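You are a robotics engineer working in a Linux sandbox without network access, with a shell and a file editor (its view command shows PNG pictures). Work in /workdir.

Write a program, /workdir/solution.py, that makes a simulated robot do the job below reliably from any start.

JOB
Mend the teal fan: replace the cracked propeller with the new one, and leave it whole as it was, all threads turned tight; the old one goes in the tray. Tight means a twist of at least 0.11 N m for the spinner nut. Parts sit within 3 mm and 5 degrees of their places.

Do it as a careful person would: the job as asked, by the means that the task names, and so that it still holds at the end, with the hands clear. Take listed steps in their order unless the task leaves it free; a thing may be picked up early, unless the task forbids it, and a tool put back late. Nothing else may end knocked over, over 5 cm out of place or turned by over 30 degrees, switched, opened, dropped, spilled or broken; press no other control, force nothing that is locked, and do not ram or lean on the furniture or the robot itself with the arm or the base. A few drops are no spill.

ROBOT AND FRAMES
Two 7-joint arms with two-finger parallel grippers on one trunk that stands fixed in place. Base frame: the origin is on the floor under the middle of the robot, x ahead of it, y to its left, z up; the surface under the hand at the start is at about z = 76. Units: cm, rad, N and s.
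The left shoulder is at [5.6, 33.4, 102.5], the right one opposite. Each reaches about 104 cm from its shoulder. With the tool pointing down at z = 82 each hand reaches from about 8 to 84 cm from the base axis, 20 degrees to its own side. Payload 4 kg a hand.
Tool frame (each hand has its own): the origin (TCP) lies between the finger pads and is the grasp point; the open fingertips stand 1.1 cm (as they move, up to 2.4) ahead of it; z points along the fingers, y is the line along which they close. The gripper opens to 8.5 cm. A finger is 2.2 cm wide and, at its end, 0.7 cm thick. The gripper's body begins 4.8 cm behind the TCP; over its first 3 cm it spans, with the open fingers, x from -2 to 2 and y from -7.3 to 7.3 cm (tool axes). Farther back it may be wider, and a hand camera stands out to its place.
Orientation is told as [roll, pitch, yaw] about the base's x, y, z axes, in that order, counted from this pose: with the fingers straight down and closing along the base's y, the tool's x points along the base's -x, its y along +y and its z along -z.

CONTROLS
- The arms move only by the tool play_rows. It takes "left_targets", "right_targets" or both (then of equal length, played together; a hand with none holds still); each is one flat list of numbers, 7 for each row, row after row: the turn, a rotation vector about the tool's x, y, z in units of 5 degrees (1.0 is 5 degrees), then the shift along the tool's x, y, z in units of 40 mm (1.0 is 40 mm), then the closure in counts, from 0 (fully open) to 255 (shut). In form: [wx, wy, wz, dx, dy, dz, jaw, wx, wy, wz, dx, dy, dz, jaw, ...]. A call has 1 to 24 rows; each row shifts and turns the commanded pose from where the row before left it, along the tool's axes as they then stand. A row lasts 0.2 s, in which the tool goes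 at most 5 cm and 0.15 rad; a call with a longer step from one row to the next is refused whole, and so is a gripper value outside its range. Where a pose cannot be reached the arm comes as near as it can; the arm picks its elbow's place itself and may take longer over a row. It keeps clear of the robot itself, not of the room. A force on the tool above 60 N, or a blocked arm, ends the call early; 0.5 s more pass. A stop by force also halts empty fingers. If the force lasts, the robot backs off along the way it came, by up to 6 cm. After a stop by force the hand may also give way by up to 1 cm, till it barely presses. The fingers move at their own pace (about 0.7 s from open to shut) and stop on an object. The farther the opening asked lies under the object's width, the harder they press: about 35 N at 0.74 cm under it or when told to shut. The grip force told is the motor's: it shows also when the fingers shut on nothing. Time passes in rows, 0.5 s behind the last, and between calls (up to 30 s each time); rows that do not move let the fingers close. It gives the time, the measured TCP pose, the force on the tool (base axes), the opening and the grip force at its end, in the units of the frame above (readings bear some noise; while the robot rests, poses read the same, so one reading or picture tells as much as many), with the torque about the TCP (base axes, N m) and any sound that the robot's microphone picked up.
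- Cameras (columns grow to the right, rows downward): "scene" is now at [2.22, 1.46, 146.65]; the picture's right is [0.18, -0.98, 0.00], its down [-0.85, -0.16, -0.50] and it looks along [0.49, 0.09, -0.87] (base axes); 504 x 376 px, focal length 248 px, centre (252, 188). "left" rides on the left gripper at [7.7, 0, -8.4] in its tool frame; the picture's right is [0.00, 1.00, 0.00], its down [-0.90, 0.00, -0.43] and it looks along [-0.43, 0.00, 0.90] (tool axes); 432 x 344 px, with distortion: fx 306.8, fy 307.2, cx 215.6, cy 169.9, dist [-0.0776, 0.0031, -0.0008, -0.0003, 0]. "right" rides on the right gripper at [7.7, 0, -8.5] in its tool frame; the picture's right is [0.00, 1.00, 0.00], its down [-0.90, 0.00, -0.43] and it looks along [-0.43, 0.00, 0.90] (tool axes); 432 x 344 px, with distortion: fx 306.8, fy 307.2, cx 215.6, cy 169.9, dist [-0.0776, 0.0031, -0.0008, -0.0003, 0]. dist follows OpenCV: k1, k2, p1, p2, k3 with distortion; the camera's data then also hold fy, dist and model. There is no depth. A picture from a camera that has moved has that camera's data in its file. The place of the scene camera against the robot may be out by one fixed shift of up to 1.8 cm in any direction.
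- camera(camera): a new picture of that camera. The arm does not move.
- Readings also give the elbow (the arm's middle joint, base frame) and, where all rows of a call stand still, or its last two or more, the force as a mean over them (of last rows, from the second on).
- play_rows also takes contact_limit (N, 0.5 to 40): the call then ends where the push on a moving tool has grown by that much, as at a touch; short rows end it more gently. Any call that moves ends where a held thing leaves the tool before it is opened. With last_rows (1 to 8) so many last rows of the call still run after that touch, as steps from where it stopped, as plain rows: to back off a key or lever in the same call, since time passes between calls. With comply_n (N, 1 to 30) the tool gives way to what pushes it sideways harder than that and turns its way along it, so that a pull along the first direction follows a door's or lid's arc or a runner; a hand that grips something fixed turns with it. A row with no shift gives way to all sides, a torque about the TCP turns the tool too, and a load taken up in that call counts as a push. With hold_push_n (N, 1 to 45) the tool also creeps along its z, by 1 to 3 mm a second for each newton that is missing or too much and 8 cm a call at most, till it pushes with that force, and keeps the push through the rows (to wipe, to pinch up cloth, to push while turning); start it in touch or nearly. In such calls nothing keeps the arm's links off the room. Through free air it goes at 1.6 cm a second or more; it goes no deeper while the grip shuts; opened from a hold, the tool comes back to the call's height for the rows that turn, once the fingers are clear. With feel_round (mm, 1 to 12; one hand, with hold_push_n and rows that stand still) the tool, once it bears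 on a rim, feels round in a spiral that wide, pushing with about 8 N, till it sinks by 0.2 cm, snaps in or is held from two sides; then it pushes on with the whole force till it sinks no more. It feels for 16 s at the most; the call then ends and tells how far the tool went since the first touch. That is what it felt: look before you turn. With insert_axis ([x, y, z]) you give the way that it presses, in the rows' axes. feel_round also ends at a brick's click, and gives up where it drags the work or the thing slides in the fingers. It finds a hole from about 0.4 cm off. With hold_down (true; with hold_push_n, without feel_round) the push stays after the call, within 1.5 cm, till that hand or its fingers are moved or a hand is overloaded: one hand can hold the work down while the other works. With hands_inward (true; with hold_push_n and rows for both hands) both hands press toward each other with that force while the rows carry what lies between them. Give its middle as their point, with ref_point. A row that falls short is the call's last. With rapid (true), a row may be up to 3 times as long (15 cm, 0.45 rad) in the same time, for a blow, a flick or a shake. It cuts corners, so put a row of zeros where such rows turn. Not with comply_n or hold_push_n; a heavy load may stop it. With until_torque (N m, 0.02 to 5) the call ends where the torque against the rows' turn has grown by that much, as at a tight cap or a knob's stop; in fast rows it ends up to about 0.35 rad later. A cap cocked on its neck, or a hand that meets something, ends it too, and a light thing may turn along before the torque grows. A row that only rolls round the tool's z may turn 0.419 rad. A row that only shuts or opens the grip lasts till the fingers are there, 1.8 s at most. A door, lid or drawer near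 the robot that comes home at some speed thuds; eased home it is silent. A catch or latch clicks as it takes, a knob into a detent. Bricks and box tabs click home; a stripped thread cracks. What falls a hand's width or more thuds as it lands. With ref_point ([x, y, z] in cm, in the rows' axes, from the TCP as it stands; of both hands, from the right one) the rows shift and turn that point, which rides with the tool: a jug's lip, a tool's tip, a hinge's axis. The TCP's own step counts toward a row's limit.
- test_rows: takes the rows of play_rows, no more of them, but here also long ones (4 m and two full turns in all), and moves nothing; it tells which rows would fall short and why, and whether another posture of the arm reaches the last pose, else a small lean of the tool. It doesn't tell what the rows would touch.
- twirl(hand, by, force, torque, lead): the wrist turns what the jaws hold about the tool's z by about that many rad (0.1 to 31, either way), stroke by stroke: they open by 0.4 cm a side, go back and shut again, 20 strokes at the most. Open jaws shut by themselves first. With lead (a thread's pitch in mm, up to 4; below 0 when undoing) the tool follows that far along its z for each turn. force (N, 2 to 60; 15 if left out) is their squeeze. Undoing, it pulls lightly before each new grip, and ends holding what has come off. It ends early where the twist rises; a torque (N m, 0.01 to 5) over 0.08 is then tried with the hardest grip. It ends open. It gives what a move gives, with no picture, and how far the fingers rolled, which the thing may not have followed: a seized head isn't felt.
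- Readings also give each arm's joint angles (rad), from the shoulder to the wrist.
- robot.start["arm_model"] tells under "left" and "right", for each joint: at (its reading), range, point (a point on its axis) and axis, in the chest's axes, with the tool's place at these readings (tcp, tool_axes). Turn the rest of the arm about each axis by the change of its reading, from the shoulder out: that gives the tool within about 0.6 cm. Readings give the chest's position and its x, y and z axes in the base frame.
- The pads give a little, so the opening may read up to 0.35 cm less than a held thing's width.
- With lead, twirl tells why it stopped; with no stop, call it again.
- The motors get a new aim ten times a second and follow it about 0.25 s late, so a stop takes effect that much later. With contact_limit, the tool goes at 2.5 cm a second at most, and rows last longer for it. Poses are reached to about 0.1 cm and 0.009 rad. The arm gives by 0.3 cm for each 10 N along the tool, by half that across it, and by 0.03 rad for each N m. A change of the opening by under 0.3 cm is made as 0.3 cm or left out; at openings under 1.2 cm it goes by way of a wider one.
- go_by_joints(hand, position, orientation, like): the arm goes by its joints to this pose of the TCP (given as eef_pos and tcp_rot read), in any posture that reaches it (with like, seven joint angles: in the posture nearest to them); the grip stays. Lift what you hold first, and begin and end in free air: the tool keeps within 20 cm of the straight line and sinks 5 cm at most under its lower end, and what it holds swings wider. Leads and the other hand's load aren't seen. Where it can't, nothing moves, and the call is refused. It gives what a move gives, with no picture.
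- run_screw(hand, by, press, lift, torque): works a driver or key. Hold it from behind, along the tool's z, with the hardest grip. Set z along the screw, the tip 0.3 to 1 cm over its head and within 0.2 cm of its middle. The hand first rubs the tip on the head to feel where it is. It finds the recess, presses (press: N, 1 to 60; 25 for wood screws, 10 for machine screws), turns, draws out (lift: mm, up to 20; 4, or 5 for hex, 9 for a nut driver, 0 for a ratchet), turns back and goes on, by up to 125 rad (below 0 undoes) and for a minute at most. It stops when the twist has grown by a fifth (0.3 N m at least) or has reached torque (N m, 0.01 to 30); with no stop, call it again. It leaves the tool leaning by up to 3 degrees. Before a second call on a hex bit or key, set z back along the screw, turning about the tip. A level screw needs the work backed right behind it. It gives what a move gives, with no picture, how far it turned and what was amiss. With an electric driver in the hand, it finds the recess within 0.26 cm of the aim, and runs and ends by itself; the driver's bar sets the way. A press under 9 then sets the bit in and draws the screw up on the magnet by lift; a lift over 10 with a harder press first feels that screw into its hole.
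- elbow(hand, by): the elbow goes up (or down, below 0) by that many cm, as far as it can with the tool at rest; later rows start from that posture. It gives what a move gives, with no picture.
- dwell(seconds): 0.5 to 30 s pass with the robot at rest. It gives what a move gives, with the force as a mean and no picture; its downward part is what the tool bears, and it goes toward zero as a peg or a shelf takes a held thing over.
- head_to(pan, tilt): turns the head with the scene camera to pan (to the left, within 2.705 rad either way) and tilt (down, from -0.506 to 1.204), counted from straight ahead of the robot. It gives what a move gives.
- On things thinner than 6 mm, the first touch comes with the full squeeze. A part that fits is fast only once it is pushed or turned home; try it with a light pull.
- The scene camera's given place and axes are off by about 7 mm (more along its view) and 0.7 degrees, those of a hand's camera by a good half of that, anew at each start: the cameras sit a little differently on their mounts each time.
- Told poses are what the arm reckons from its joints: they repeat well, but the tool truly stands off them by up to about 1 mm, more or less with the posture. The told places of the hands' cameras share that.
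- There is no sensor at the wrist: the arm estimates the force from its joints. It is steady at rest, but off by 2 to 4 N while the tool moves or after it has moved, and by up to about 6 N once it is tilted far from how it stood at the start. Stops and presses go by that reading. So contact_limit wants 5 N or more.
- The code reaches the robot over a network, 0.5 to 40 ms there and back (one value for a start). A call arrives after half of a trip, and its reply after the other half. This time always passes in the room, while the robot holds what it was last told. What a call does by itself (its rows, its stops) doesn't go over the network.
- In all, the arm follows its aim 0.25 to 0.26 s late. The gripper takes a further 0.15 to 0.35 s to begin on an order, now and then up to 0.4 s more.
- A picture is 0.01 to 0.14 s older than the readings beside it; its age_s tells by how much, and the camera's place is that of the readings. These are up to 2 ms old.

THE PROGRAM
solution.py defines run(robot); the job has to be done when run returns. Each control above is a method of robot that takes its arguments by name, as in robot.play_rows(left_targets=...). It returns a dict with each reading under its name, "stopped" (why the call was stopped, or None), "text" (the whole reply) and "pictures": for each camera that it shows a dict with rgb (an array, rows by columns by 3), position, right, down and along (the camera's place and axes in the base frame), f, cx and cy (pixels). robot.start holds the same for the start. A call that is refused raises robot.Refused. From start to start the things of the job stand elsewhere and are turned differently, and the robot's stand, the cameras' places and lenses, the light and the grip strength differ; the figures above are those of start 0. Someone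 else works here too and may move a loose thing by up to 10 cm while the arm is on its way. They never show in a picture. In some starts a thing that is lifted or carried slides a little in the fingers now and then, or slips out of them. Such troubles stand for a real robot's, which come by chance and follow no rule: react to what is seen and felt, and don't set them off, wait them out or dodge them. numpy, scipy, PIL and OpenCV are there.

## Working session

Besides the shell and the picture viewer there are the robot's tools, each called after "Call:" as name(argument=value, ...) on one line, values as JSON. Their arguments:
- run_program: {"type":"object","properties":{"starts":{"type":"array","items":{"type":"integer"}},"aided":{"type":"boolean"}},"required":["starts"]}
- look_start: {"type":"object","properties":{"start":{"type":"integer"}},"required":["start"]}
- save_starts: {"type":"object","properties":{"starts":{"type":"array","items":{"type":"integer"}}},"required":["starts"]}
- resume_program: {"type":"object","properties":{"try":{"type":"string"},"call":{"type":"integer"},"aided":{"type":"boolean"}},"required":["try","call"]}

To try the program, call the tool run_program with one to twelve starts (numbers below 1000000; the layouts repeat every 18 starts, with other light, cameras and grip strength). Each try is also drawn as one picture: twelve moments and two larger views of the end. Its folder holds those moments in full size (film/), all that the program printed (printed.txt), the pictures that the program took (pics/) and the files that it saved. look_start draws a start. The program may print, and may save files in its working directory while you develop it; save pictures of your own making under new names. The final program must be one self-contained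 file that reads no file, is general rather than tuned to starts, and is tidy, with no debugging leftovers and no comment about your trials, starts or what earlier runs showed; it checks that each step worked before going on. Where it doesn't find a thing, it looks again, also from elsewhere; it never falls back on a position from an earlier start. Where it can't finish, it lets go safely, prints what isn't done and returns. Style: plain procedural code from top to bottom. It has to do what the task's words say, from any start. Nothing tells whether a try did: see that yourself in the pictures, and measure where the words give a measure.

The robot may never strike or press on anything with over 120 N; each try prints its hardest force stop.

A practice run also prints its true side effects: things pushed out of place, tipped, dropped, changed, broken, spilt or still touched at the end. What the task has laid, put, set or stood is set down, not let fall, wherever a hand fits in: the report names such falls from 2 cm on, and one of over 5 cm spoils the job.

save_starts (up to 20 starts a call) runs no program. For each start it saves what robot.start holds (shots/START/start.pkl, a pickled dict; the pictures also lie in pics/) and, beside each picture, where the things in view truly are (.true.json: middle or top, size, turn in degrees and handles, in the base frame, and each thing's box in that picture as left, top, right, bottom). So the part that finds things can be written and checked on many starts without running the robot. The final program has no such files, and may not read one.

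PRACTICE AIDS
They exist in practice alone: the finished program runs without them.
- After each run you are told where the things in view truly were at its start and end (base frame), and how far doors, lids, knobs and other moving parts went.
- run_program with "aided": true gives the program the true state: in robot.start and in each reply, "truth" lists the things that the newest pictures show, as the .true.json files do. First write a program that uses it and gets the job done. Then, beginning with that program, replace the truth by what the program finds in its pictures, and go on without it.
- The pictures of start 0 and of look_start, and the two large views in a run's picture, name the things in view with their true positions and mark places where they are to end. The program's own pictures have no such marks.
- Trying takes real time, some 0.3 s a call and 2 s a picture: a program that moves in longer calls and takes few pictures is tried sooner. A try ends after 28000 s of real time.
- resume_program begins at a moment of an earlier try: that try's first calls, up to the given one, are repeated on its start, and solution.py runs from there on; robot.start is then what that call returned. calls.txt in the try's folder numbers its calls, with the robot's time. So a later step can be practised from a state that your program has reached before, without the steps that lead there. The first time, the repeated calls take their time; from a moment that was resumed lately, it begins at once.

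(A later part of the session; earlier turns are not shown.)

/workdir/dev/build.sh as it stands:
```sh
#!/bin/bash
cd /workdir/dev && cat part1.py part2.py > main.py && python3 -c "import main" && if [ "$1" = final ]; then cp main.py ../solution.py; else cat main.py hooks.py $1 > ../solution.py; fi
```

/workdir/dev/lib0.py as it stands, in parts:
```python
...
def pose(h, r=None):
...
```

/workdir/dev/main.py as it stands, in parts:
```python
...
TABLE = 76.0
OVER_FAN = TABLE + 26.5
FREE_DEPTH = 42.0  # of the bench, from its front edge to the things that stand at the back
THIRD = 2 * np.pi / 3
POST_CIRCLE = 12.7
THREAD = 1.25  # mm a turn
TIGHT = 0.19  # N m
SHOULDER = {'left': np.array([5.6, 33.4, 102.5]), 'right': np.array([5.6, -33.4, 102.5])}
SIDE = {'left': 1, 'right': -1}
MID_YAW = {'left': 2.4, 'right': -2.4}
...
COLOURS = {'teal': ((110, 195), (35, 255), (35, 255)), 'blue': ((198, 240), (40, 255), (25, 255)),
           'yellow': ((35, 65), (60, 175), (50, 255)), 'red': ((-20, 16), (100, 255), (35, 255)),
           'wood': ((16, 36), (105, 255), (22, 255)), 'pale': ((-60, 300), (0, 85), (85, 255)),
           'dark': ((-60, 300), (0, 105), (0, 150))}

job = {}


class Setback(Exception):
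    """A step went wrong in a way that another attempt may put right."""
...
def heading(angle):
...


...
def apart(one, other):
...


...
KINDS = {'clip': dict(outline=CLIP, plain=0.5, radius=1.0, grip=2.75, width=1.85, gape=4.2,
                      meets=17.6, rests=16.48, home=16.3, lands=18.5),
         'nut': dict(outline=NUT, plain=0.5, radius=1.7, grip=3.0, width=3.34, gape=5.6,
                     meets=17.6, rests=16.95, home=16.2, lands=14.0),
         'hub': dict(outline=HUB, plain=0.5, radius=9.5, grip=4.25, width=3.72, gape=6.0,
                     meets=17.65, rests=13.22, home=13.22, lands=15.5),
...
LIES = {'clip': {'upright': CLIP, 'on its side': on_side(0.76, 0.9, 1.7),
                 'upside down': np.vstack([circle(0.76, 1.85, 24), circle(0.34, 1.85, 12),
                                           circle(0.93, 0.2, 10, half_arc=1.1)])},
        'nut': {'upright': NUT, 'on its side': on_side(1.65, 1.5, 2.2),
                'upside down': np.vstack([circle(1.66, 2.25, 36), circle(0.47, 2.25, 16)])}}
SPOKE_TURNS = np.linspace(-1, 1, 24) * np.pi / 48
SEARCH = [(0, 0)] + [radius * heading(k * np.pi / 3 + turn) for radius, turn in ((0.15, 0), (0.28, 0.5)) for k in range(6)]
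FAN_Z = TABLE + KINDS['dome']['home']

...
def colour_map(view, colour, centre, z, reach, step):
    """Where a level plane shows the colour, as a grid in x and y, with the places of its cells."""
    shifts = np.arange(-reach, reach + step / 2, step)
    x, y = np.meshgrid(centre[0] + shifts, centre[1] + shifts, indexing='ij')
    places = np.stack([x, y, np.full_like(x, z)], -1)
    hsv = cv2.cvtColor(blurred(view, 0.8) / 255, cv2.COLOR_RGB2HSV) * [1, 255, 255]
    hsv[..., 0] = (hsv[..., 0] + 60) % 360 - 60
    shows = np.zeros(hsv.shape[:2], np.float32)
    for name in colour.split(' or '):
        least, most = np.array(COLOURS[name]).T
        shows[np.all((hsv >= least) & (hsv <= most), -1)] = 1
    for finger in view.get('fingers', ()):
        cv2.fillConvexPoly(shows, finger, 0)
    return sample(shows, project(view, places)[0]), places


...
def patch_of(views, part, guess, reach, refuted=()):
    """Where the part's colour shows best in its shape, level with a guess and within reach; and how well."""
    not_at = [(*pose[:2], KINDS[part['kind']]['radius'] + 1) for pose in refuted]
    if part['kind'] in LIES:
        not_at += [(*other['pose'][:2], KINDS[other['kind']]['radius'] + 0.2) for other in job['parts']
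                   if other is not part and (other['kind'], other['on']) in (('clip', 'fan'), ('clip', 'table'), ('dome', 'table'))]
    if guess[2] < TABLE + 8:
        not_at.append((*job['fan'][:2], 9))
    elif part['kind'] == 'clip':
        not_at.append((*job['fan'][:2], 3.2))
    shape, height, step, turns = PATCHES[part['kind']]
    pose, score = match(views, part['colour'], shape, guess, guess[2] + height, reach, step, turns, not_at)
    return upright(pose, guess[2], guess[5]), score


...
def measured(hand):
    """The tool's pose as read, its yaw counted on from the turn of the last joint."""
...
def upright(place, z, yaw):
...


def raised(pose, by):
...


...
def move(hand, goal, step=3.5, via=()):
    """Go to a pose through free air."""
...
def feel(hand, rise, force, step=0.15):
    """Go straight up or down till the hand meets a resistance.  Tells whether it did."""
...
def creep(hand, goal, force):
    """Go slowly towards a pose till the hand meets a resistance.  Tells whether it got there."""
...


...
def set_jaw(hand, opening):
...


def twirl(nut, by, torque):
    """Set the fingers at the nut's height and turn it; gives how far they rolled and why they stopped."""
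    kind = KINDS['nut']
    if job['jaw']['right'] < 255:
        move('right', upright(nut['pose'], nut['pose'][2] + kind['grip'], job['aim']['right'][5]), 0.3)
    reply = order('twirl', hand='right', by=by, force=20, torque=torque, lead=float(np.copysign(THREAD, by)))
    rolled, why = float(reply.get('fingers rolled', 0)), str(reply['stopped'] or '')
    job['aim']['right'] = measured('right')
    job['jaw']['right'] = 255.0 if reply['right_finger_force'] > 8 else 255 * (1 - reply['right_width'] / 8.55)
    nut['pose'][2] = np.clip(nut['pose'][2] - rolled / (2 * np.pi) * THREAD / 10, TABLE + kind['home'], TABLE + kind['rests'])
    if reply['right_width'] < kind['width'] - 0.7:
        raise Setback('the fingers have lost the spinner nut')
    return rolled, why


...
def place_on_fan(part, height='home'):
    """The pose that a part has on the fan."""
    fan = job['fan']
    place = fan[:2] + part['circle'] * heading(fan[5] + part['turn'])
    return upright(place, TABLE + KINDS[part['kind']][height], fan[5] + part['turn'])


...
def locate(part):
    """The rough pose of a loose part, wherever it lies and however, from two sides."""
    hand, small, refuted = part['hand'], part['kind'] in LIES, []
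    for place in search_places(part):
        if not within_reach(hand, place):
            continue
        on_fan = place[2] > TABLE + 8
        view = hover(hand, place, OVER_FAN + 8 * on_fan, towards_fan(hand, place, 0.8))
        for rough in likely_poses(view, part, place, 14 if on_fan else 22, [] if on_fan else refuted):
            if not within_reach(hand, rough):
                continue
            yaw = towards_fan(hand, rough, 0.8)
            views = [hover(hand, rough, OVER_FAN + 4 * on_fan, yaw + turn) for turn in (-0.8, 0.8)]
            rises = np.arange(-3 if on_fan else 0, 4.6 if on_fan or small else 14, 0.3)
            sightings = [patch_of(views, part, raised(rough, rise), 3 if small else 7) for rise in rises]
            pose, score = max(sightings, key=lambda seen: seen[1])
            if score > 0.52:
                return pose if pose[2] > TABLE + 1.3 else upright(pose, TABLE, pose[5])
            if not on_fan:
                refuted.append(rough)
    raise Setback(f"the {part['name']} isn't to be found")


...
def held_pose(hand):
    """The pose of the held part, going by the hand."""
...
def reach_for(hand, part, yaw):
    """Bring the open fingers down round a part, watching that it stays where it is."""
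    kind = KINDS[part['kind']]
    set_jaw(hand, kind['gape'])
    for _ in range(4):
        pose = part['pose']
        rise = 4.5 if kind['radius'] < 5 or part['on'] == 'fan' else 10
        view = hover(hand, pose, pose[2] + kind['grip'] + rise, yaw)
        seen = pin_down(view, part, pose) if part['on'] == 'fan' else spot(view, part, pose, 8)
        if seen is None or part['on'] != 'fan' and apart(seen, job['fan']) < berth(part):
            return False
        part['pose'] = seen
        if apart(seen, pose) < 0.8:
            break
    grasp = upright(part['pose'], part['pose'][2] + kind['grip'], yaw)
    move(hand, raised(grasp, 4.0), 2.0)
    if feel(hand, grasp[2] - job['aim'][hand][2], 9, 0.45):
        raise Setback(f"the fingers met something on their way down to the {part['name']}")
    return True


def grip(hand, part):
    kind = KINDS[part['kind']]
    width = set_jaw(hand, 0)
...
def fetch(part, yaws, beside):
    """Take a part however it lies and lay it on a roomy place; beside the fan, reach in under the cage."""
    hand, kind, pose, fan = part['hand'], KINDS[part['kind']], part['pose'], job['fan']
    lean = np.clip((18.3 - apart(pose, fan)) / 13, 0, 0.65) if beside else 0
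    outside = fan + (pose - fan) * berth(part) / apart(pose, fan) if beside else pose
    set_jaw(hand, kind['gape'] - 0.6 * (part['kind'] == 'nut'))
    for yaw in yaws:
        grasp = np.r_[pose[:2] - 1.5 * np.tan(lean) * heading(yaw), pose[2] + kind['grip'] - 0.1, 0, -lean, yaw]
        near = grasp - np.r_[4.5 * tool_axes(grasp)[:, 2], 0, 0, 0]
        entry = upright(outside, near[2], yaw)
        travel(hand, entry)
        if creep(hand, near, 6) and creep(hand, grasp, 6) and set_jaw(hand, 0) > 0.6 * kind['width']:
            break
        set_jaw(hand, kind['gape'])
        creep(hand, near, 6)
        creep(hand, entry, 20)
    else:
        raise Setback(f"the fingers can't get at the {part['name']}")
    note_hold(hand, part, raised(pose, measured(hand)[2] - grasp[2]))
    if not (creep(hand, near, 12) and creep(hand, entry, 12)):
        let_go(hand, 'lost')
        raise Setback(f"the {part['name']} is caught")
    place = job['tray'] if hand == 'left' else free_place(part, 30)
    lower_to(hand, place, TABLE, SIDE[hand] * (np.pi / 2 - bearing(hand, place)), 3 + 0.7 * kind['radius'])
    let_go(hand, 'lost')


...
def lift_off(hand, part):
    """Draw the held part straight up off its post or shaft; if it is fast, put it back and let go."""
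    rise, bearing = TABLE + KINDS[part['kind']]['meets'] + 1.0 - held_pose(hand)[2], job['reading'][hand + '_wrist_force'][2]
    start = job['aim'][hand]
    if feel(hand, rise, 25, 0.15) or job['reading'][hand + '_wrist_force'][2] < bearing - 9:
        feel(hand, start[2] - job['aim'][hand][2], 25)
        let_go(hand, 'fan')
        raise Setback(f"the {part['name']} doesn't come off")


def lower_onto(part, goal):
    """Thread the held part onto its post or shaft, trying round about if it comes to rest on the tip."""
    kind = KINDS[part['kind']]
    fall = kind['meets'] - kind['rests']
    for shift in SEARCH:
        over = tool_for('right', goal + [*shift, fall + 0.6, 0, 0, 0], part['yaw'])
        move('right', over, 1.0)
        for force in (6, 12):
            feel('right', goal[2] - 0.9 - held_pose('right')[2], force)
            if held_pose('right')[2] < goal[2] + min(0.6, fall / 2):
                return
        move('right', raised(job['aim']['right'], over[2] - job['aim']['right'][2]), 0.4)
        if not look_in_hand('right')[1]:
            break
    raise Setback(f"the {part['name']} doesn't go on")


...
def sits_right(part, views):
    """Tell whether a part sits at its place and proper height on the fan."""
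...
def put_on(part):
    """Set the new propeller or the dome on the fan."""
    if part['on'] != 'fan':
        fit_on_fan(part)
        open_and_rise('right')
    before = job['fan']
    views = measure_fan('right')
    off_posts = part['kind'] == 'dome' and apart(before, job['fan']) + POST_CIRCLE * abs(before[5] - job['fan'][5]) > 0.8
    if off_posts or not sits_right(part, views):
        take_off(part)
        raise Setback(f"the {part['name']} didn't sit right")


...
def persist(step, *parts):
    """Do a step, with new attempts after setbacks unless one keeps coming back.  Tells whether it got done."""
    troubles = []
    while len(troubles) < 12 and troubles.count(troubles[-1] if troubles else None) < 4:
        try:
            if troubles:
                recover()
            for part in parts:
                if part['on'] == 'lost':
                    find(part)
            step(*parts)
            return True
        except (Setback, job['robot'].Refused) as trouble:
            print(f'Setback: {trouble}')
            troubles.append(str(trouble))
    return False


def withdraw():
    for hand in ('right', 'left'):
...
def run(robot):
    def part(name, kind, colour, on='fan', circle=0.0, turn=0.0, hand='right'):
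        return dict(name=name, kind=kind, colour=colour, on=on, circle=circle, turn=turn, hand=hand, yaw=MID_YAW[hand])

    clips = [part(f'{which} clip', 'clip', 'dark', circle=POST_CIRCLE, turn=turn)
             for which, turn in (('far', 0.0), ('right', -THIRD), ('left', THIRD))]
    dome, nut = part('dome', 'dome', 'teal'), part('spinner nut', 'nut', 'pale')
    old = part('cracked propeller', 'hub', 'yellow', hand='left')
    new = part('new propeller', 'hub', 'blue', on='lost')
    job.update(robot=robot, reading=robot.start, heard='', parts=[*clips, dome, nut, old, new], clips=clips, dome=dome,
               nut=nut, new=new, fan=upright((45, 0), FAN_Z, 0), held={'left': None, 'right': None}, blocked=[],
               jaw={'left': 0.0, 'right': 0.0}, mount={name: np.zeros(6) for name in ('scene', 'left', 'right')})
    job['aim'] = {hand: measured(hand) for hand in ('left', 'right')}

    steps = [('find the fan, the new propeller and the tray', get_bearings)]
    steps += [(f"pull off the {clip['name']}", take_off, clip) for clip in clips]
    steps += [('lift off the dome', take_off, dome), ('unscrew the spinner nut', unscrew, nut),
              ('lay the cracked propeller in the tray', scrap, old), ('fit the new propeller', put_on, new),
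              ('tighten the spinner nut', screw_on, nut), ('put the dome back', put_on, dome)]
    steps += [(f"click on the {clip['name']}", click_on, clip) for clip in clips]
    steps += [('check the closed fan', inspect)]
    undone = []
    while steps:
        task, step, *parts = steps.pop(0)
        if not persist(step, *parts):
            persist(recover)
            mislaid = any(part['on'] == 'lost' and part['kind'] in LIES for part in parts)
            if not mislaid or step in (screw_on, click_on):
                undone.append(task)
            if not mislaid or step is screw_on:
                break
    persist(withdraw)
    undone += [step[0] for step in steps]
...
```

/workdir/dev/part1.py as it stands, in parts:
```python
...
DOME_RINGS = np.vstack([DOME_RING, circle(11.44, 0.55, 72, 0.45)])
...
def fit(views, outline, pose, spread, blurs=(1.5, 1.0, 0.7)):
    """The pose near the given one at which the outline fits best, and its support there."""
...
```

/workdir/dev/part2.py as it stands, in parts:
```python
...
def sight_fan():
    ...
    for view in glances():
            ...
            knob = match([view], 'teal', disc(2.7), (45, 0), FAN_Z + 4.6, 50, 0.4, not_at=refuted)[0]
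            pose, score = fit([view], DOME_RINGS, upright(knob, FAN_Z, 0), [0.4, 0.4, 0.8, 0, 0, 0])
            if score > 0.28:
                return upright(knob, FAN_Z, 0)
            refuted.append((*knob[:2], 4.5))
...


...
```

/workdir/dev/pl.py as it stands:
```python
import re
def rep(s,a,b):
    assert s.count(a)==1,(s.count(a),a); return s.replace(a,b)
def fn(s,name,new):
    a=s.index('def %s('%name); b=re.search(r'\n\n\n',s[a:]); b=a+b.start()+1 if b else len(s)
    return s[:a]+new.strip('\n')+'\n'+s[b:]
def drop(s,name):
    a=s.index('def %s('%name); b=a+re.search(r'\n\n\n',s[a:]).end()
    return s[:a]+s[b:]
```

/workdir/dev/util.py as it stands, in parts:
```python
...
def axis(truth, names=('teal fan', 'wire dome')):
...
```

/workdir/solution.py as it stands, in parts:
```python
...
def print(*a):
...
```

```bash
cd /workdir/dev; cat hooks.py; cat x10.py; cat t29.py; cat util.py; cat restore.py; ls; ls ../runs | tail -30
```

```text
# ======== development hooks
import pickle as _pk, sys as _sys, time as _time
np.set_printoptions(precision=2, suppress=True, linewidth=220)
_dev = dict(n=0, truth=None, calls=0, last='')
_NAMES = {'clip': 'push-on clip', 'nut': 'spinner nut', 'dome': 'wire dome'}
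def _log(*a):
    with open('log.txt', 'a') as f: _print(*a, file=f)
import builtins as _b
_print = _b.print
def print(*a):
    _print(_t(), *a); _log(_t(), *a)
def _t(): return f"[{job['reading']['t']:.0f}s #{_dev['calls']}]"
def _true(part, near):
    name = _NAMES.get(part['kind'], part['name'])
    L = [t for t in _dev['truth'] or [] if t['name'] == name and 'centre' in t]
    if not L: return None
    t = min(L, key=lambda t: apart(t['centre'], near)); c = np.array(t['centre'][:2]); a = np.radians(t['yaw'])
    if part['kind'] == 'dome': a += np.pi / 2; c = c - 0.97 * heading(a)
    if part['kind'] == 'hub': c = c - level_turn(a) @ [0.97, 0.05]
    return np.array([*c, t['foot_top_z'][0], t['tilt'], 0, a])
def _err(part, pose):
    t = _true(part, pose)
    if t is None: return f'pose {pose[:3]} (no truth)'
    yaw = np.degrees(nearest(pose[5] - t[5], 0, THIRD)) if part['kind'] in ('dome', 'hub') else 0
    return f'pose {pose[:3]} err {(pose - t)[:3]} yawerr {yaw:.1f} tilt {t[3]:.0f}'
def _fan():
    L = [t for t in _dev['truth'] or [] if t['name'] == 'teal fan']
    if not L: return f"fan {job['fan']}"
    a = np.radians(L[0]['yaw'] + 90); c = np.array(L[0]['centre'][:2]) - 0.97 * heading(a)
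    return f"fan {job['fan'][:2]} {np.degrees(job['fan'][5]):.2f} err {job['fan'][:2] - c} {np.degrees(job['fan'][5] - a):.1f} tilt {L[0]['tilt']}"
_order = order
def order(control, **k):
    r = _order(control, **k); _dev['calls'] += 1
    if r.get('truth'): _dev['truth'] = r['truth']
    keys = ('t:', 'left_', 'right_', 'chest', 'head pan', 'right joints', 'left joints', 'stops so')
    extra = [l[:170] for l in r['text'].split('\n') if l and not l.startswith(keys)] if control != 'camera' else []
    if extra:
        h = k.get('hand') or ('left' if 'left_targets' in k else 'right')
        txt = ' | '.join(extra).replace('the force on the tool changed by as much as was asked; the commanded pose now lies on the row\'s line, as far along as the tool got', 'touch')
        _log('   ', _t(), control, h, r.get(h + '_eef_pos'), r.get(h + '_tcp_rot'), 'w', r.get(h + '_width'), 'F', r.get(h + '_wrist_force'), txt, 'STOP=' + str(r['stopped'])[:40] if control == 'twirl' else '')
    return r
_look = look
def look(camera):
    v = _look(camera); _dev['n'] += 1
    f = _sys._getframe(1); tag = f.f_code.co_name
    if tag in ('hover', 'glance', 'glances'): tag = f.f_back.f_code.co_name
    if tag.startswith('<'): tag = 'measure_fan'
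    _dev['last'] = f"{_dev['n']:03d}_{camera}_{tag}"
    _pk.dump({'pic': v['picture'], 'mount': job['mount'][camera], 'fingers': v.get('fingers'), 'r': {k: x for k, x in job['reading'].items() if k not in ('pictures', 'truth', 'arm_model')}, 'truth': _dev['truth'], 'fan': job['fan'], 'call': _dev['calls']}, open(_dev['last'] + '.pkl', 'wb'))
    return v
_fit = fit
def fit(*a, **k):
    p, s = _fit(*a, **k); _dev['score'] = round(float(s), 2); return p, s
def _wrap(name, after):
    f = globals()[name]
    def g(*a, **k):
        try: out = f(*a, **k)
        except Setback:
            _log('   ', _t(), name, 'RAISED', _dev['last'], 'score', _dev.get('score')); raise
        _log('   ', _t(), name, after(out, *a)); return out
    globals()[name] = g
_wrap('pin_down', lambda o, v, p, g: f"{p['name']} {_dev['last']} score {_dev['score']} " + ('NONE ' + _err(p, g) if o is None else _err(p, o)))
_wrap('look_in_hand', lambda o, h: f"{_dev['last']} score {_dev['score']} good {o[1]} in hand {job['held'][h]['place_in_hand']} " + _err(job['held'][h], held_pose(h)))
_wrap('calibrate', lambda o, h: f"{h} {job['mount'][h][:3]} {np.degrees(job['mount'][h][3:])} score {_dev['score']} " + _fan())
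_wrap('measure_fan', lambda o, h: f"{h} {_dev['last']} score {_dev['score']} " + _fan())
_wrap('free_place', lambda o, p, *a: f"{p['name']} {o}")
_wrap('find_tray', lambda o, c: f"{job['tray']} true {[t['centre'] for t in _dev['truth'] or [] if t['name'] == 'tray' and 'centre' in t]}")
_wrap('lower_onto', lambda o, p, g: f"{p['name']} off {(held_pose('right') - g)[:3]}")
_wrap('find_post', lambda o, v, p: f"{o} from model {o - p[:2]} score {_dev['score']}")
_wrap('sits_right', lambda o, p, v: f"{o} {p['name']} score {_dev['score']} off {(p['pose'] - place_on_fan(p))[:3]} " + _err(p, p['pose']))
_persist = persist
def persist(step, *parts):
    _log(_t(), 'STEP', step.__name__, [p['name'] for p in parts])
    _pk.dump({k: v for k, v in job.items() if k not in ('robot', 'reading')}, open(f"job_{_dev['calls']}.state", 'wb'))
    return _persist(step, *parts)
def _tt(part, pose):
    name = _NAMES.get(part['kind'], part['name'])
    L = [t for t in _dev['truth'] or [] if t['name'] == name and 'centre' in t]
    t = min(L, key=lambda t: apart(t['centre'], pose)) if L else None
    return f"true {t['centre']} tilt {t['tilt']}" if t else 'no truth'
_patch_of = patch_of
def patch_of(views, part, *a):
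    p, s = _patch_of(views, part, *a)
    if len(views) == 2: _dev['tri'] = max(_dev.get('tri', 0) if _dev.get('trin') == _dev['n'] else 0, round(float(s), 2)); _dev['trin'] = _dev['n']
    return p, s
_wrap('locate', lambda o, p: f"{p['name']} {_dev['last']} {o[:3]} tri {_dev.get('tri')} " + _tt(p, o))
_wrap('look_closely', lambda o, p, g: f"{p['name']} {_dev['last']} {o} " + _tt(p, o[0]))
_wrap('fetch', lambda o, p, *y: f"{p['name']} {p['pose'][:3]}")
_wrap('tip_over', lambda o, p: '')

_rng = None
_travel = travel
def travel(hand, goal):
    global _rng
    if _rng is None: _rng = np.random.default_rng(int(np.asarray(job['robot'].start['pictures']['scene']['rgb']).sum()))
    start, part = job['aim'][hand], job['held'][hand]
    chance = {'clip': 0.2, 'nut': 0.5, 'hub': 0.6, 'dome': 0.3}
    if part and apart(start, goal) > 10 and not part.get('dropped') and _rng.random() < chance[part['kind']]:
        f = _rng.uniform(0.05, 0.95); at = start + (goal - start) * f; r = apart(at, job['fan'])
        if part['kind'] != 'dome' or not 2 < r < 23:
            part['dropped'] = True
            level = safe_level(hand, start, goal); d = (goal - start)[:2] / apart(start, goal)
            a = upright(at[:2] - 4 * d, min(level, ceiling(hand, at)), start[5] + (goal[5] - start[5]) * f)
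            _travel(hand, a)
            v = tool_axes(job['aim'][hand]).T @ [*d, 0] * 3.5 / 4; j = 255 * (1 - (KINDS[part['kind']]['width'] + 2) / 8.55)
            order('play_rows', **{hand + '_targets': [0,0,0,*v,j] * 2 + [0,0,0,0,0,0,j] * 4})
            job['aim'][hand] = measured(hand); move_ = job['held'][hand]; job['held'][hand] = None
            move(hand, raised(job['aim'][hand], min(3, ceiling(hand, job['aim'][hand]) - job['aim'][hand][2] - 1))); job['held'][hand] = part
            set_jaw(hand, 0); look('scene')
            L = [t for t in _dev['truth'] or [] if t['name'] == _NAMES.get(part['kind'], part['name'])]
            print('FORCED', part['name'], f'r {r:.0f}', [(np.round(np.array(t['centre']) - [*job['fan'][:2], TABLE], 1).tolist(), t['tilt']) for t in L])
            check_hold(hand)
    _travel(hand, goal)
_locate = locate
def locate(part):
    if part.get('misses', 0) >= 2: raise Setback('dev: given up')
    try: return _locate(part)
    except Setback as e:
        if 'to be found' in str(e): part['misses'] = part.get('misses', 0) + 1
        raise
from util import *
import main,re
def cm(mode):
    def colour_map(view, colour, centre, z, reach, step):
        shifts = np.arange(-reach, reach + step / 2, step)
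        x, y = np.meshgrid(centre[0] + shifts, centre[1] + shifts, indexing='ij')
        places = np.stack([x, y, np.full_like(x, z)], -1)
        hsv = cv2.cvtColor(blurred(view, 0.8) / 255, cv2.COLOR_RGB2HSV) * [1, 255, 255]
        pale=(hsv[...,1]<85)&(hsv[...,2]>85); V=hsv[...,2]; ref=np.percentile(V,99.7)
        if mode==0: shows=pale
        elif mode==1: shows=pale*np.minimum(V/ref,1)
        elif mode==2: shows=pale*np.minimum(V/ref/.85,1)**2
        elif mode==3: shows=(hsv[...,1]<55)*np.minimum(V/ref/.85,1)**2
        elif mode==4: shows=(hsv[...,1]<70)&(V>.68*ref)
        shows=np.float32(shows)
        for finger in view.get('fingers', ()): cv2.fillConvexPoly(shows, finger, 0)
        return sample(shows, project(view, places)[0]), places
    return colour_map
def V(f):
    D=load(f); v=make_view(D['pic'],D['mount']); v['fingers']=D['fingers']; return D,v
def G(d,n): return V(glob.glob(f'../runs/{d}/{n:03d}_*.pkl')[0])
cases=[('033_start59',[42]),('033_start59',[43,44]),('033_start59',[45,46]),('033_start59',[47]),('033_start59',[52,53]),('033_start59',[91]),('033_start59',[92,93]),('033_start60',[43,44]),('033_start60',[46,47]),('033_start60',[56,57]),('030_start48',[71,72]),('030_start48',[79,80]),('033_start57',[52,53]),('033_start61',[107,108])]
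for d in sorted(glob.glob('../runs/030_start*')):
    m=re.search(r'pin_down spinner nut (\d\d\d)_right_set_down',open(d+'/log.txt').read()); cases.append((d[8:],[int(m.group(1))]))
part=dict(kind='nut',colour='pale')
for d,ns in cases:
    DV=[G(d,n) for n in ns]; D=DV[-1][0]; views=[v for _,v in DV]; job.update(fan=D['fan'],parts=[])
    t=np.array([t for t in D['truth'] if t['name']=='spinner nut'][0]['centre']); on=t[2]>85
    line_=f'{d} {ns} '
    for k in range(5):
        main.colour_map=cm(k)
        g=upright(t,90 if on else 76,0); Z=np.arange(-3 if on else 0,4.6,.6) if len(ns)>1 else [0]
        p,s=max((patch_of(views,part,raised(g,z),2.5) for z in Z),key=lambda x:x[1])
        f=max(patch_of(views,part,raised(upright(D['fan'] if on else t,g[2],0),z),14,[t])[1] for z in Z)
        line_+=f' | {s:.2f} ({apart(p,t):.1f}) {f:.2f}'
    print(line_)
import pickle, json, time, glob, sys
from main import *
import main
def load(f): return pickle.load(open(f, 'rb'))
def axis(truth, names=('teal fan', 'wire dome')):
    f = [t for n in names for t in truth if t['name'] == n][0]; a = np.radians(f['yaw'] + 90)
    return np.array(f['centre'][:2]) - 0.97 * heading(a), a
def hubof(truth, name):
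    f = [t for t in truth if t['name'] == name][0]; a = np.radians(f['yaw'])
    return np.array(f['centre'][:2]) - level_turn(a) @ [0.97, 0.05], a
def draw(view, outline, pose, k=3, box=None):
    im = cv2.resize(view['picture']['rgb'].astype(np.uint8)[..., ::-1].copy(), None, fx=k, fy=k, interpolation=cv2.INTER_CUBIC)
    P = outline[:, :3] @ Rotation.from_euler('zyx', pose[:2:-1]).as_matrix().T + pose[:3]
    uv = project(view, P)[0]
    for u in uv: cv2.circle(im, (int(((u[0] + .5) * k - .5) * 16), int(((u[1] + .5) * k - .5) * 16)), 18, (0, 0, 255), -1, cv2.LINE_AA, 4)
    if box:
        c = ((uv.mean(0) + .5) * k).astype(int); im = cv2.copyMakeBorder(im, box, box, box, box, 0)[c[1]:c[1] + 2 * box, c[0]:c[0] + 2 * box]
    return im
np.set_printoptions(precision=2, suppress=True, linewidth=200)

def _restore(robot, f):
    job.update(_pk.load(open('/workdir/runs/' + f, 'rb'))); job.update(robot=robot, reading=robot.start)
    for c in job['clips']: c['colour'] = 'dark'
    job.setdefault('nut', job['parts'][4]); job.setdefault('blocked', [])
    job['aim'] = {h: measured(h) for h in ('left', 'right')}
def _tr(part, near):
    name = _NAMES.get(part['kind'], part['name'])
    L = [t for t in _dev['truth'] or [] if t['name'] == name and 'centre' in t]
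    return min(L, key=lambda t: apart(t['centre'], near)) if L else None
arm.py
build.sh
e1.py
e10.py
e11.py
e12.py
e13.py
e2.py
e3.py
e4.py
e5.py
e6.py
e7.py
e8.py
e9.py
fix0.npy
fix0b.npy
g1.py
g2.py
g3.py
g4.py
g5.py
g6.py
hooks.py
lib0.py
lib1.py
m0.npy
main.py
mont.py
p1.py
p2.py
p3.py
p4.py
p5.py
p6.py
p7.py
p8.py
part1.py
part1_v1.py
part1_v2.py
part1_v3.py
part1_v4.py
part1_v5.py
part1_v6.py
part2.py
part2_v1.py
part2_v2.py
part2_v3.py
part2_v4.py
part2_v5.py
part2_v6.py
pl.py
rect.py
restore.py
t1.py
t10.py
t11.py
t12.py
t13.py
t14.py
t15.py
t16.py
t17.py
t18.py
t19.py
t2.py
t20.py
t21.py
t22.py
t23.py
t24.py
t25.py
t26.py
t27.py
t28.py
t29.py
t3.py
t4.py
t5.py
t6.py
t7.py
t8.py
t9.py
util.py
vis0.py
x.py
x1.py
x10.py
x2.py
x3.py
x4.py
x5.py
x6.py
x7.py
x8.py
x9.py
zoom.py
024_start45
024_start46
024_start7
025_start8
026_start8
027_start8
028_start8
029_start8
030_start17
030_start43
030_start47
030_start48
030_start49
030_start50
030_start51
030_start52
030_start53
030_start54
030_start55
030_start56
031_start8
032_start8
033_start57
033_start58
033_start59
033_start60
033_start61
033_start62
033_start63
033_start64
```

```bash
cd /workdir/dev; cp part1.py part1_v7.py; cp part2.py part2_v7.py; cat > p9.py <<'EOF'
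from pl import *
s=open('part1.py').read()
s=rep(s,"""'pale': ((-60, 300), (0, 85), (85, 255)),""","""'white': ((-60, 300), (0, 72), (60, 255)),""")
s=rep(s,"""        least, most = np.array(COLOURS[name]).T
""","""        least, most = np.array(COLOURS[name]).T
        if name == 'white':
            least[2] = max(least[2], 0.68 * np.percentile(hsv[..., 2], 99.7))
""")
s=rep(s,"""SEARCH = [(0, 0)] + [radius * heading(k * np.pi / 3 + turn) for radius, turn in ((0.15, 0), (0.28, 0.5)) for k in range(6)]
""","""POST_SEARCH = [(0, 0)] + [radius * heading(k * np.pi / 3 + turn)
                          for radius, turn in ((0.15, 0), (0.28, 0.5)) for k in range(6)]
""")
open('part1.py','w').write(s)
s=open('part2.py').read()
s=rep(s,"for shift in SEARCH:","for shift in POST_SEARCH:")
s=rep(s,"'nut', 'pale')","'nut', 'white')")
s=rep(s,"if score > 0.52:","if score > 0.55:")
s=rep(s,"""        not_at += [(*other['pose'][:2], KINDS[other['kind']]['radius'] + 0.2) for other in job['parts']
                   if other is not part and (other['kind'], other['on']) in (('clip', 'fan'), ('clip', 'table'), ('dome', 'table'))]
""","""        look_alikes = (('clip', 'fan'), ('clip', 'table'), ('dome', 'table'))
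        not_at += [(*other['pose'][:2], KINDS[other['kind']]['radius'] + 0.2) for other in job['parts']
                   if other is not part and (other['kind'], other['on']) in look_alikes]
""")
s=rep(s,"""    nut['pose'][2] = np.clip(nut['pose'][2] - rolled / (2 * np.pi) * THREAD / 10, TABLE + kind['home'], TABLE + kind['rests'])
""","""    height = nut['pose'][2] - TABLE - rolled / (2 * np.pi) * THREAD / 10
    nut['pose'][2] = TABLE + np.clip(height, kind['home'], kind['rests'])
""")
s=rep(s,"""    if feel(hand, grasp[2] - job['aim'][hand][2], 9, 0.45):
        raise Setback(f"the fingers met something on their way down to the {part['name']}")
    return True
""","""    if feel(hand, grasp[2] - job['aim'][hand][2], 9, 0.45):
        any_way_up = part is job['old'] and part['on'] != 'fan'
        if not any_way_up or job['aim'][hand][2] > grasp[2] + 1.0:
            raise Setback(f"the fingers met something on their way down to the {part['name']}")
        move(hand, raised(job['aim'][hand], 0.3), 0.3)
    return True
""")
s=rep(s,"""        if creep(hand, near, 6) and creep(hand, grasp, 6) and set_jaw(hand, 0) > 0.6 * kind['width']:
            break
""","""        if creep(hand, near, 6) and creep(hand, grasp, 6):
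            if part['kind'] not in LIES and feel(hand, -1.5, 6):
                move(hand, raised(job['aim'][hand], 0.4), 0.3)
            if set_jaw(hand, 0) > 0.6 * kind['width']:
                break
""")
s=rep(s,"""    rise, bearing = TABLE + KINDS[part['kind']]['meets'] + 1.0 - held_pose(hand)[2], job['reading'][hand + '_wrist_force'][2]
    start = job['aim'][hand]
    if feel(hand, rise, 25, 0.15) or job['reading'][hand + '_wrist_force'][2] < bearing - 9:
""","""    rise = TABLE + KINDS[part['kind']]['meets'] + 1.0 - held_pose(hand)[2]
    start, at_rest = job['aim'][hand], job['reading'][hand + '_wrist_force'][2]
    if feel(hand, rise, 25, 0.15) or job['reading'][hand + '_wrist_force'][2] < at_rest - 9:
""")
s=rep(s,"""    off_posts = part['kind'] == 'dome' and apart(before, job['fan']) + POST_CIRCLE * abs(before[5] - job['fan'][5]) > 0.8
    if off_posts or not sits_right(part, views):
""","""    off_posts = apart(before, job['fan']) + POST_CIRCLE * abs(before[5] - job['fan'][5]) > 0.8
    if (part is job['dome'] and off_posts) or not sits_right(part, views):
""")
s=rep(s,"""    while len(troubles) < 12 and troubles.count(troubles[-1] if troubles else None) < 4:
        try:
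""","""    for _ in range(12):
        try:
""")
s=rep(s,"""            troubles.append(str(trouble))
    return False
""","""            troubles.append(str(trouble))
            if troubles.count(str(trouble)) == 4:
                break
    return False
""")
s=rep(s,"""    job.update(robot=robot, reading=robot.start, heard='', parts=[*clips, dome, nut, old, new], clips=clips, dome=dome,
               nut=nut, new=new, fan=upright((45, 0), FAN_Z, 0), held={'left': None, 'right': None}, blocked=[],
               jaw={'left': 0.0, 'right': 0.0}, mount={name: np.zeros(6) for name in ('scene', 'left', 'right')})
""","""    job.update(robot=robot, reading=robot.start, heard='', blocked=[], fan=upright(AHEAD, FAN_Z, 0),
               parts=[*clips, dome, nut, old, new], clips=clips, dome=dome, nut=nut, old=old, new=new,
               held={'left': None, 'right': None}, jaw={'left': 0.0, 'right': 0.0},
               mount={camera: np.zeros(6) for camera in ('scene', 'left', 'right')})
""")
s=s.replace("(45, 0)","AHEAD")
open('part2.py','w').write(s)
s=open('part1.py').read()
s=rep(s,"OVER_FAN = TABLE + 26.5\n","OVER_FAN = TABLE + 26.5\nAHEAD = (45.0, 0.0)  # the middle of the area that the head searches\n")
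open('part1.py','w').write(s)
EOF
python3 p9.py && ./build.sh && awk 'length>120{print FILENAME": "FNR": "length}' main.py; python3 -m pyflakes main.py 2>&1 | head; grep -n "\bUP\b" main.py; cat x7.py x8.py x9.py | head -120
```

```text
python3.13: No module named pyflakes
25:UP = np.array([0, 0, 1.0])

def _drop(part, start, d, level):
    pick_up('right', part)
    travel('right', upright(start, level, -2.4))
    v = tool_axes(job['aim']['right']).T @ [*d, 0] * 3.5 / 4
    order('play_rows', right_targets=[0,0,0,*v,100] * 3 + [0,0,0,0,0,0,100] * 3)
    job['jaw']['right'] = 100.; job['aim']['right'] = measured('right')
    part['pose'] = upright(measured('right'), TABLE, 0); part['on'] = 'lost'; job['held']['right'] = None
    look('scene'); print('DROPPED', part['name'], _tt(part, part['pose']), 'fan', job['fan'][:2])
def _none(p): pass
def _trial(part, start, d, level):
    try: _drop(part, start, d, level)
    except Setback as e: print('drop failed', e); return
    print('RESULT', persist(_none, part), part['on'], part['pose'], _tt(part, part['pose']))
def run(robot):
    _restore(robot, '022_start8/job_102.state'); job['dome']['parking'] = free_place(job['dome'])
    _trials(job['dome'], [(-1, 1), (24, 1), (4, -1), (21, -1), (17, 1), (15, -1), (9, -1)])
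def _drop2(part, r, outwards):
    place = part['parking']; fan = job['fan']; d = (place - fan[:2]) / apart(place, fan)
    level = TABLE + KINDS[part['kind']]['meets'] + 2.5 + KINDS[part['kind']]['grip']
    start = fan[:2] + d * r; d = d * outwards
    travel('right', upright(start - 7 * d, level, job['aim']['right'][5]))
    v = tool_axes(job['aim']['right']).T @ [*d, 0] * 3.5 / 4
    order('play_rows', right_targets=[0,0,0,*v,60] * 3 + [0,0,0,0,0,0,60] * 5)
    job['jaw']['right'] = 60.; job['aim']['right'] = measured('right')
    part['pose'] = upright(measured('right'), TABLE, 0); part['on'] = 'lost'; job['held']['right'] = None
    look('scene'); t = _tr(part, part['pose']); print('DROPPED', part['name'], r, outwards, t and (t['centre'], t['tilt'], round(apart(t['centre'], fan), 1)))
    return t
def _trials(part, plan):
    for r, o in plan:
        if part['on'] == 'fan': reach_on_fan('right', part); grip('right', part); lift_off('right', part)
        else: pick_up('right', part)
        t = _drop2(part, r, o)
        if not t or t['tilt'] > 80 and part['kind'] not in LIES: return
        for k in range(2):
            try: find(part); break
            except Setback as e: print(e); recover()
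        print('RESULT', part['on'], part['pose'], _tt(part, part['pose']))
        if part['on'] == 'lost': return
```

```bash
cd /workdir/dev; cat > p10.py <<'EOF'
from pl import *
def doc(s,name,text):
    a=s.index('def %s('%name); b=s.index(':\n',a)+2
    assert not s[b:].lstrip().startswith('"""'),name
    return s[:b]+'    """%s"""\n'%text+s[b:]
s=open('part1.py').read()
s=rep(s,"UP = np.array([0, 0, 1.0])\n","")
s=rep(s,"job = {}\n","# What is known as the job goes on: the robot's readings and aims, and where each thing is.\njob = {}\n")
s=rep(s,"""THREAD = 1.25  # mm a turn
TIGHT = 0.19  # N m
""","""THREAD = 1.25  # mm a turn
TIGHT = 0.19  # N m, well over the 0.11 that count as tight
""")
for n,t in dict(apart="The level distance between two places.",
   all_round="Pieces of an outline, repeated evenly round the z axis.",
   support="The mean evidence of several views for an outline, pose by pose.",
   ).items(): s=doc(s,n,t)
open('part1.py','w').write(s)
s=open('part2.py').read()
for n,t in dict(order="Call a control of the robot, and keep its readings and what the microphone heard.",
   check_hold="Raise a setback if the fingers have closed on nothing where they held a part.",
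   set_jaw="Drive the fingers to an opening; gives the one that they reach.",
   stand_aside="Take a hand out to its own side, clear of the fan and of the other hand.",
   find_tray="Measure the tray's pose anew, following it if it has been moved.",
   grip="Shut the fingers on a part, and check by their opening that they have it.",
   let_go="Let the held part go, noting what it is now on.",
   fan_in_place="Tell whether a picture shows the open cage where it was last measured.",
   get_bearings="Find the things of the job, calibrate the hand cameras, and choose where to park parts.",
   unscrew="Turn the spinner nut off the shaft and set it on the table.",
   screw_on="Set the spinner nut on the shaft and turn it till a new grip finds it tight.",
   click_on="Set a clip on its post and push it till it is heard to snap home.",
   inspect="Check that the dome of the closed fan sits level and at its height.",
   withdraw="Take both hands clear of the work.",
   ).items(): s=doc(s,n,t)
s=rep(s,"""def run(robot):
    def part(name, kind, colour, on='fan', circle=0.0, turn=0.0, hand='right'):
        return dict(name=name, kind=kind, colour=colour, on=on, circle=circle, turn=turn, hand=hand, yaw=MID_YAW[hand])

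    clips = [part(f'{which} clip', 'clip', 'dark', circle=POST_CIRCLE, turn=turn)
             for which, turn in (('far', 0.0), ('right', -THIRD), ('left', THIRD))]
    dome, nut = part('dome', 'dome', 'teal'), part('spinner nut', 'nut', 'white')
    old = part('cracked propeller', 'hub', 'yellow', hand='left')
    new = part('new propeller', 'hub', 'blue', on='lost')
""","""def make_part(name, kind, colour, on='fan', offset=0.0, turn=0.0, hand='right'):
    \"\"\"A part, with its place on the fan as an offset from the axis and a turn, and the hand that works it.\"\"\"
    return dict(name=name, kind=kind, colour=colour, on=on, offset=offset, turn=turn, hand=hand, yaw=MID_YAW[hand])


def run(robot):
    clips = [make_part(f'{which} clip', 'clip', 'dark', offset=POST_CIRCLE, turn=turn)
             for which, turn in (('far', 0.0), ('right', -THIRD), ('left', THIRD))]
    dome, nut = make_part('dome', 'dome', 'teal'), make_part('spinner nut', 'nut', 'white')
    old = make_part('cracked propeller', 'hub', 'yellow', hand='left')
    new = make_part('new propeller', 'hub', 'blue', on='lost')
""")
s=rep(s,"part['circle'] * heading","part['offset'] * heading")
s=rep(s,"""            persist(recover)
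            mislaid =""","""            persist(recover)
            # A mislaid clip or nut holds up nothing but its own refitting and, for the nut, the closing.
            mislaid =""")
open('part2.py','w').write(s)
EOF
python3 p10.py && ./build.sh final && awk 'length>120{print FILENAME": "FNR": "length}' main.py; python3 - <<'EOF'
import ast,re
src=open('/workdir/solution.py').read(); t=ast.parse(src)
names=[n.name for n in t.body if isinstance(n,(ast.FunctionDef,ast.ClassDef))]+[x.id for n in t.body if isinstance(n,ast.Assign) for x in n.targets if isinstance(x,ast.Name)]
for n in names:
    if len(re.findall(r'\b'+n+r'\b',src))<2: print('unused',n)
for f in t.body:
    if isinstance(f,ast.FunctionDef):
        st={n.id for n in ast.walk(f) if isinstance(n,ast.Name) and isinstance(n.ctx,ast.Store)}|{a.arg for a in f.args.args}
        ld={n.id for n in ast.walk(f) if isinstance(n,ast.Name) and isinstance(n.ctx,ast.Load)}
        if st-ld-{'_'}: print(f.name,'unused',st-ld)
        if st&set(names): print(f.name,'shadows',st&set(names))
EOF
sed -i "s/job.setdefault('blocked', \[\])/job.setdefault('blocked', []); job.setdefault('old', job['parts'][5]); job['nut']['colour'] = 'white'; [p.setdefault('offset', p.get('circle')) for p in job['parts']]/" restore.py; tail -60 ../solution.py
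```

```text
unused run
sight_fan unused {'pose', '_'}
        try:
            if troubles:
                recover()
            for part in parts:
                if part['on'] == 'lost':
                    find(part)
            step(*parts)
            return True
        except (Setback, job['robot'].Refused) as trouble:
            print(f'Setback: {trouble}')
            troubles.append(str(trouble))
            if troubles.count(str(trouble)) == 4:
                break
    return False


def withdraw():
    """Take both hands clear of the work."""
    for hand in ('right', 'left'):
        stand_aside(hand)


def make_part(name, kind, colour, on='fan', offset=0.0, turn=0.0, hand='right'):
    """A part, with its place on the fan as an offset from the axis and a turn, and the hand that works it."""
    return dict(name=name, kind=kind, colour=colour, on=on, offset=offset, turn=turn, hand=hand, yaw=MID_YAW[hand])


def run(robot):
    clips = [make_part(f'{which} clip', 'clip', 'dark', offset=POST_CIRCLE, turn=turn)
             for which, turn in (('far', 0.0), ('right', -THIRD), ('left', THIRD))]
    dome, nut = make_part('dome', 'dome', 'teal'), make_part('spinner nut', 'nut', 'white')
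    old = make_part('cracked propeller', 'hub', 'yellow', hand='left')
    new = make_part('new propeller', 'hub', 'blue', on='lost')
    job.update(robot=robot, reading=robot.start, heard='', blocked=[], fan=upright(AHEAD, FAN_Z, 0),
               parts=[*clips, dome, nut, old, new], clips=clips, dome=dome, nut=nut, old=old, new=new,
               held={'left': None, 'right': None}, jaw={'left': 0.0, 'right': 0.0},
               mount={camera: np.zeros(6) for camera in ('scene', 'left', 'right')})
    job['aim'] = {hand: measured(hand) for hand in ('left', 'right')}

    steps = [('find the fan, the new propeller and the tray', get_bearings)]
    steps += [(f"pull off the {clip['name']}", take_off, clip) for clip in clips]
    steps += [('lift off the dome', take_off, dome), ('unscrew the spinner nut', unscrew, nut),
              ('lay the cracked propeller in the tray', scrap, old), ('fit the new propeller', put_on, new),
              ('tighten the spinner nut', screw_on, nut), ('put the dome back', put_on, dome)]
    steps += [(f"click on the {clip['name']}", click_on, clip) for clip in clips]
    steps += [('check the closed fan', inspect)]
    undone = []
    while steps:
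        task, step, *parts = steps.pop(0)
        if not persist(step, *parts):
            persist(recover)
            # A mislaid clip or nut holds up nothing but its own refitting and, for the nut, the closing.
            mislaid = any(part['on'] == 'lost' and part['kind'] in LIES for part in parts)
            if not mislaid or step in (screw_on, click_on):
                undone.append(task)
            if not mislaid or step is screw_on:
                break
    persist(withdraw)
    undone += [step[0] for step in steps]
    print('Not done: ' + '; '.join(undone) if undone else 'The fan is mended.')
```

```bash
cd /workdir/dev; python3 - <<'EOF'
from pl import *
s=open('part2.py').read()
s=rep(s,"""            pose, score = fit([view], DOME_RINGS, upright(knob, FAN_Z, 0), [0.4, 0.4, 0.8, 0, 0, 0])
            if score > 0.28:
""","""            if fit([view], DOME_RINGS, upright(knob, FAN_Z, 0), [0.4, 0.4, 0.8, 0, 0, 0])[1] > 0.28:
""")
open('part2.py','w').write(s)
EOF
./build.sh final; cp part1.py part1_v8.py; cp part2.py part2_v8.py; cp ../solution.py final_v8.py; grep -c hooks ../solution.py; wc -l ../solution.py
```

```text
0
1339 ../solution.py
```

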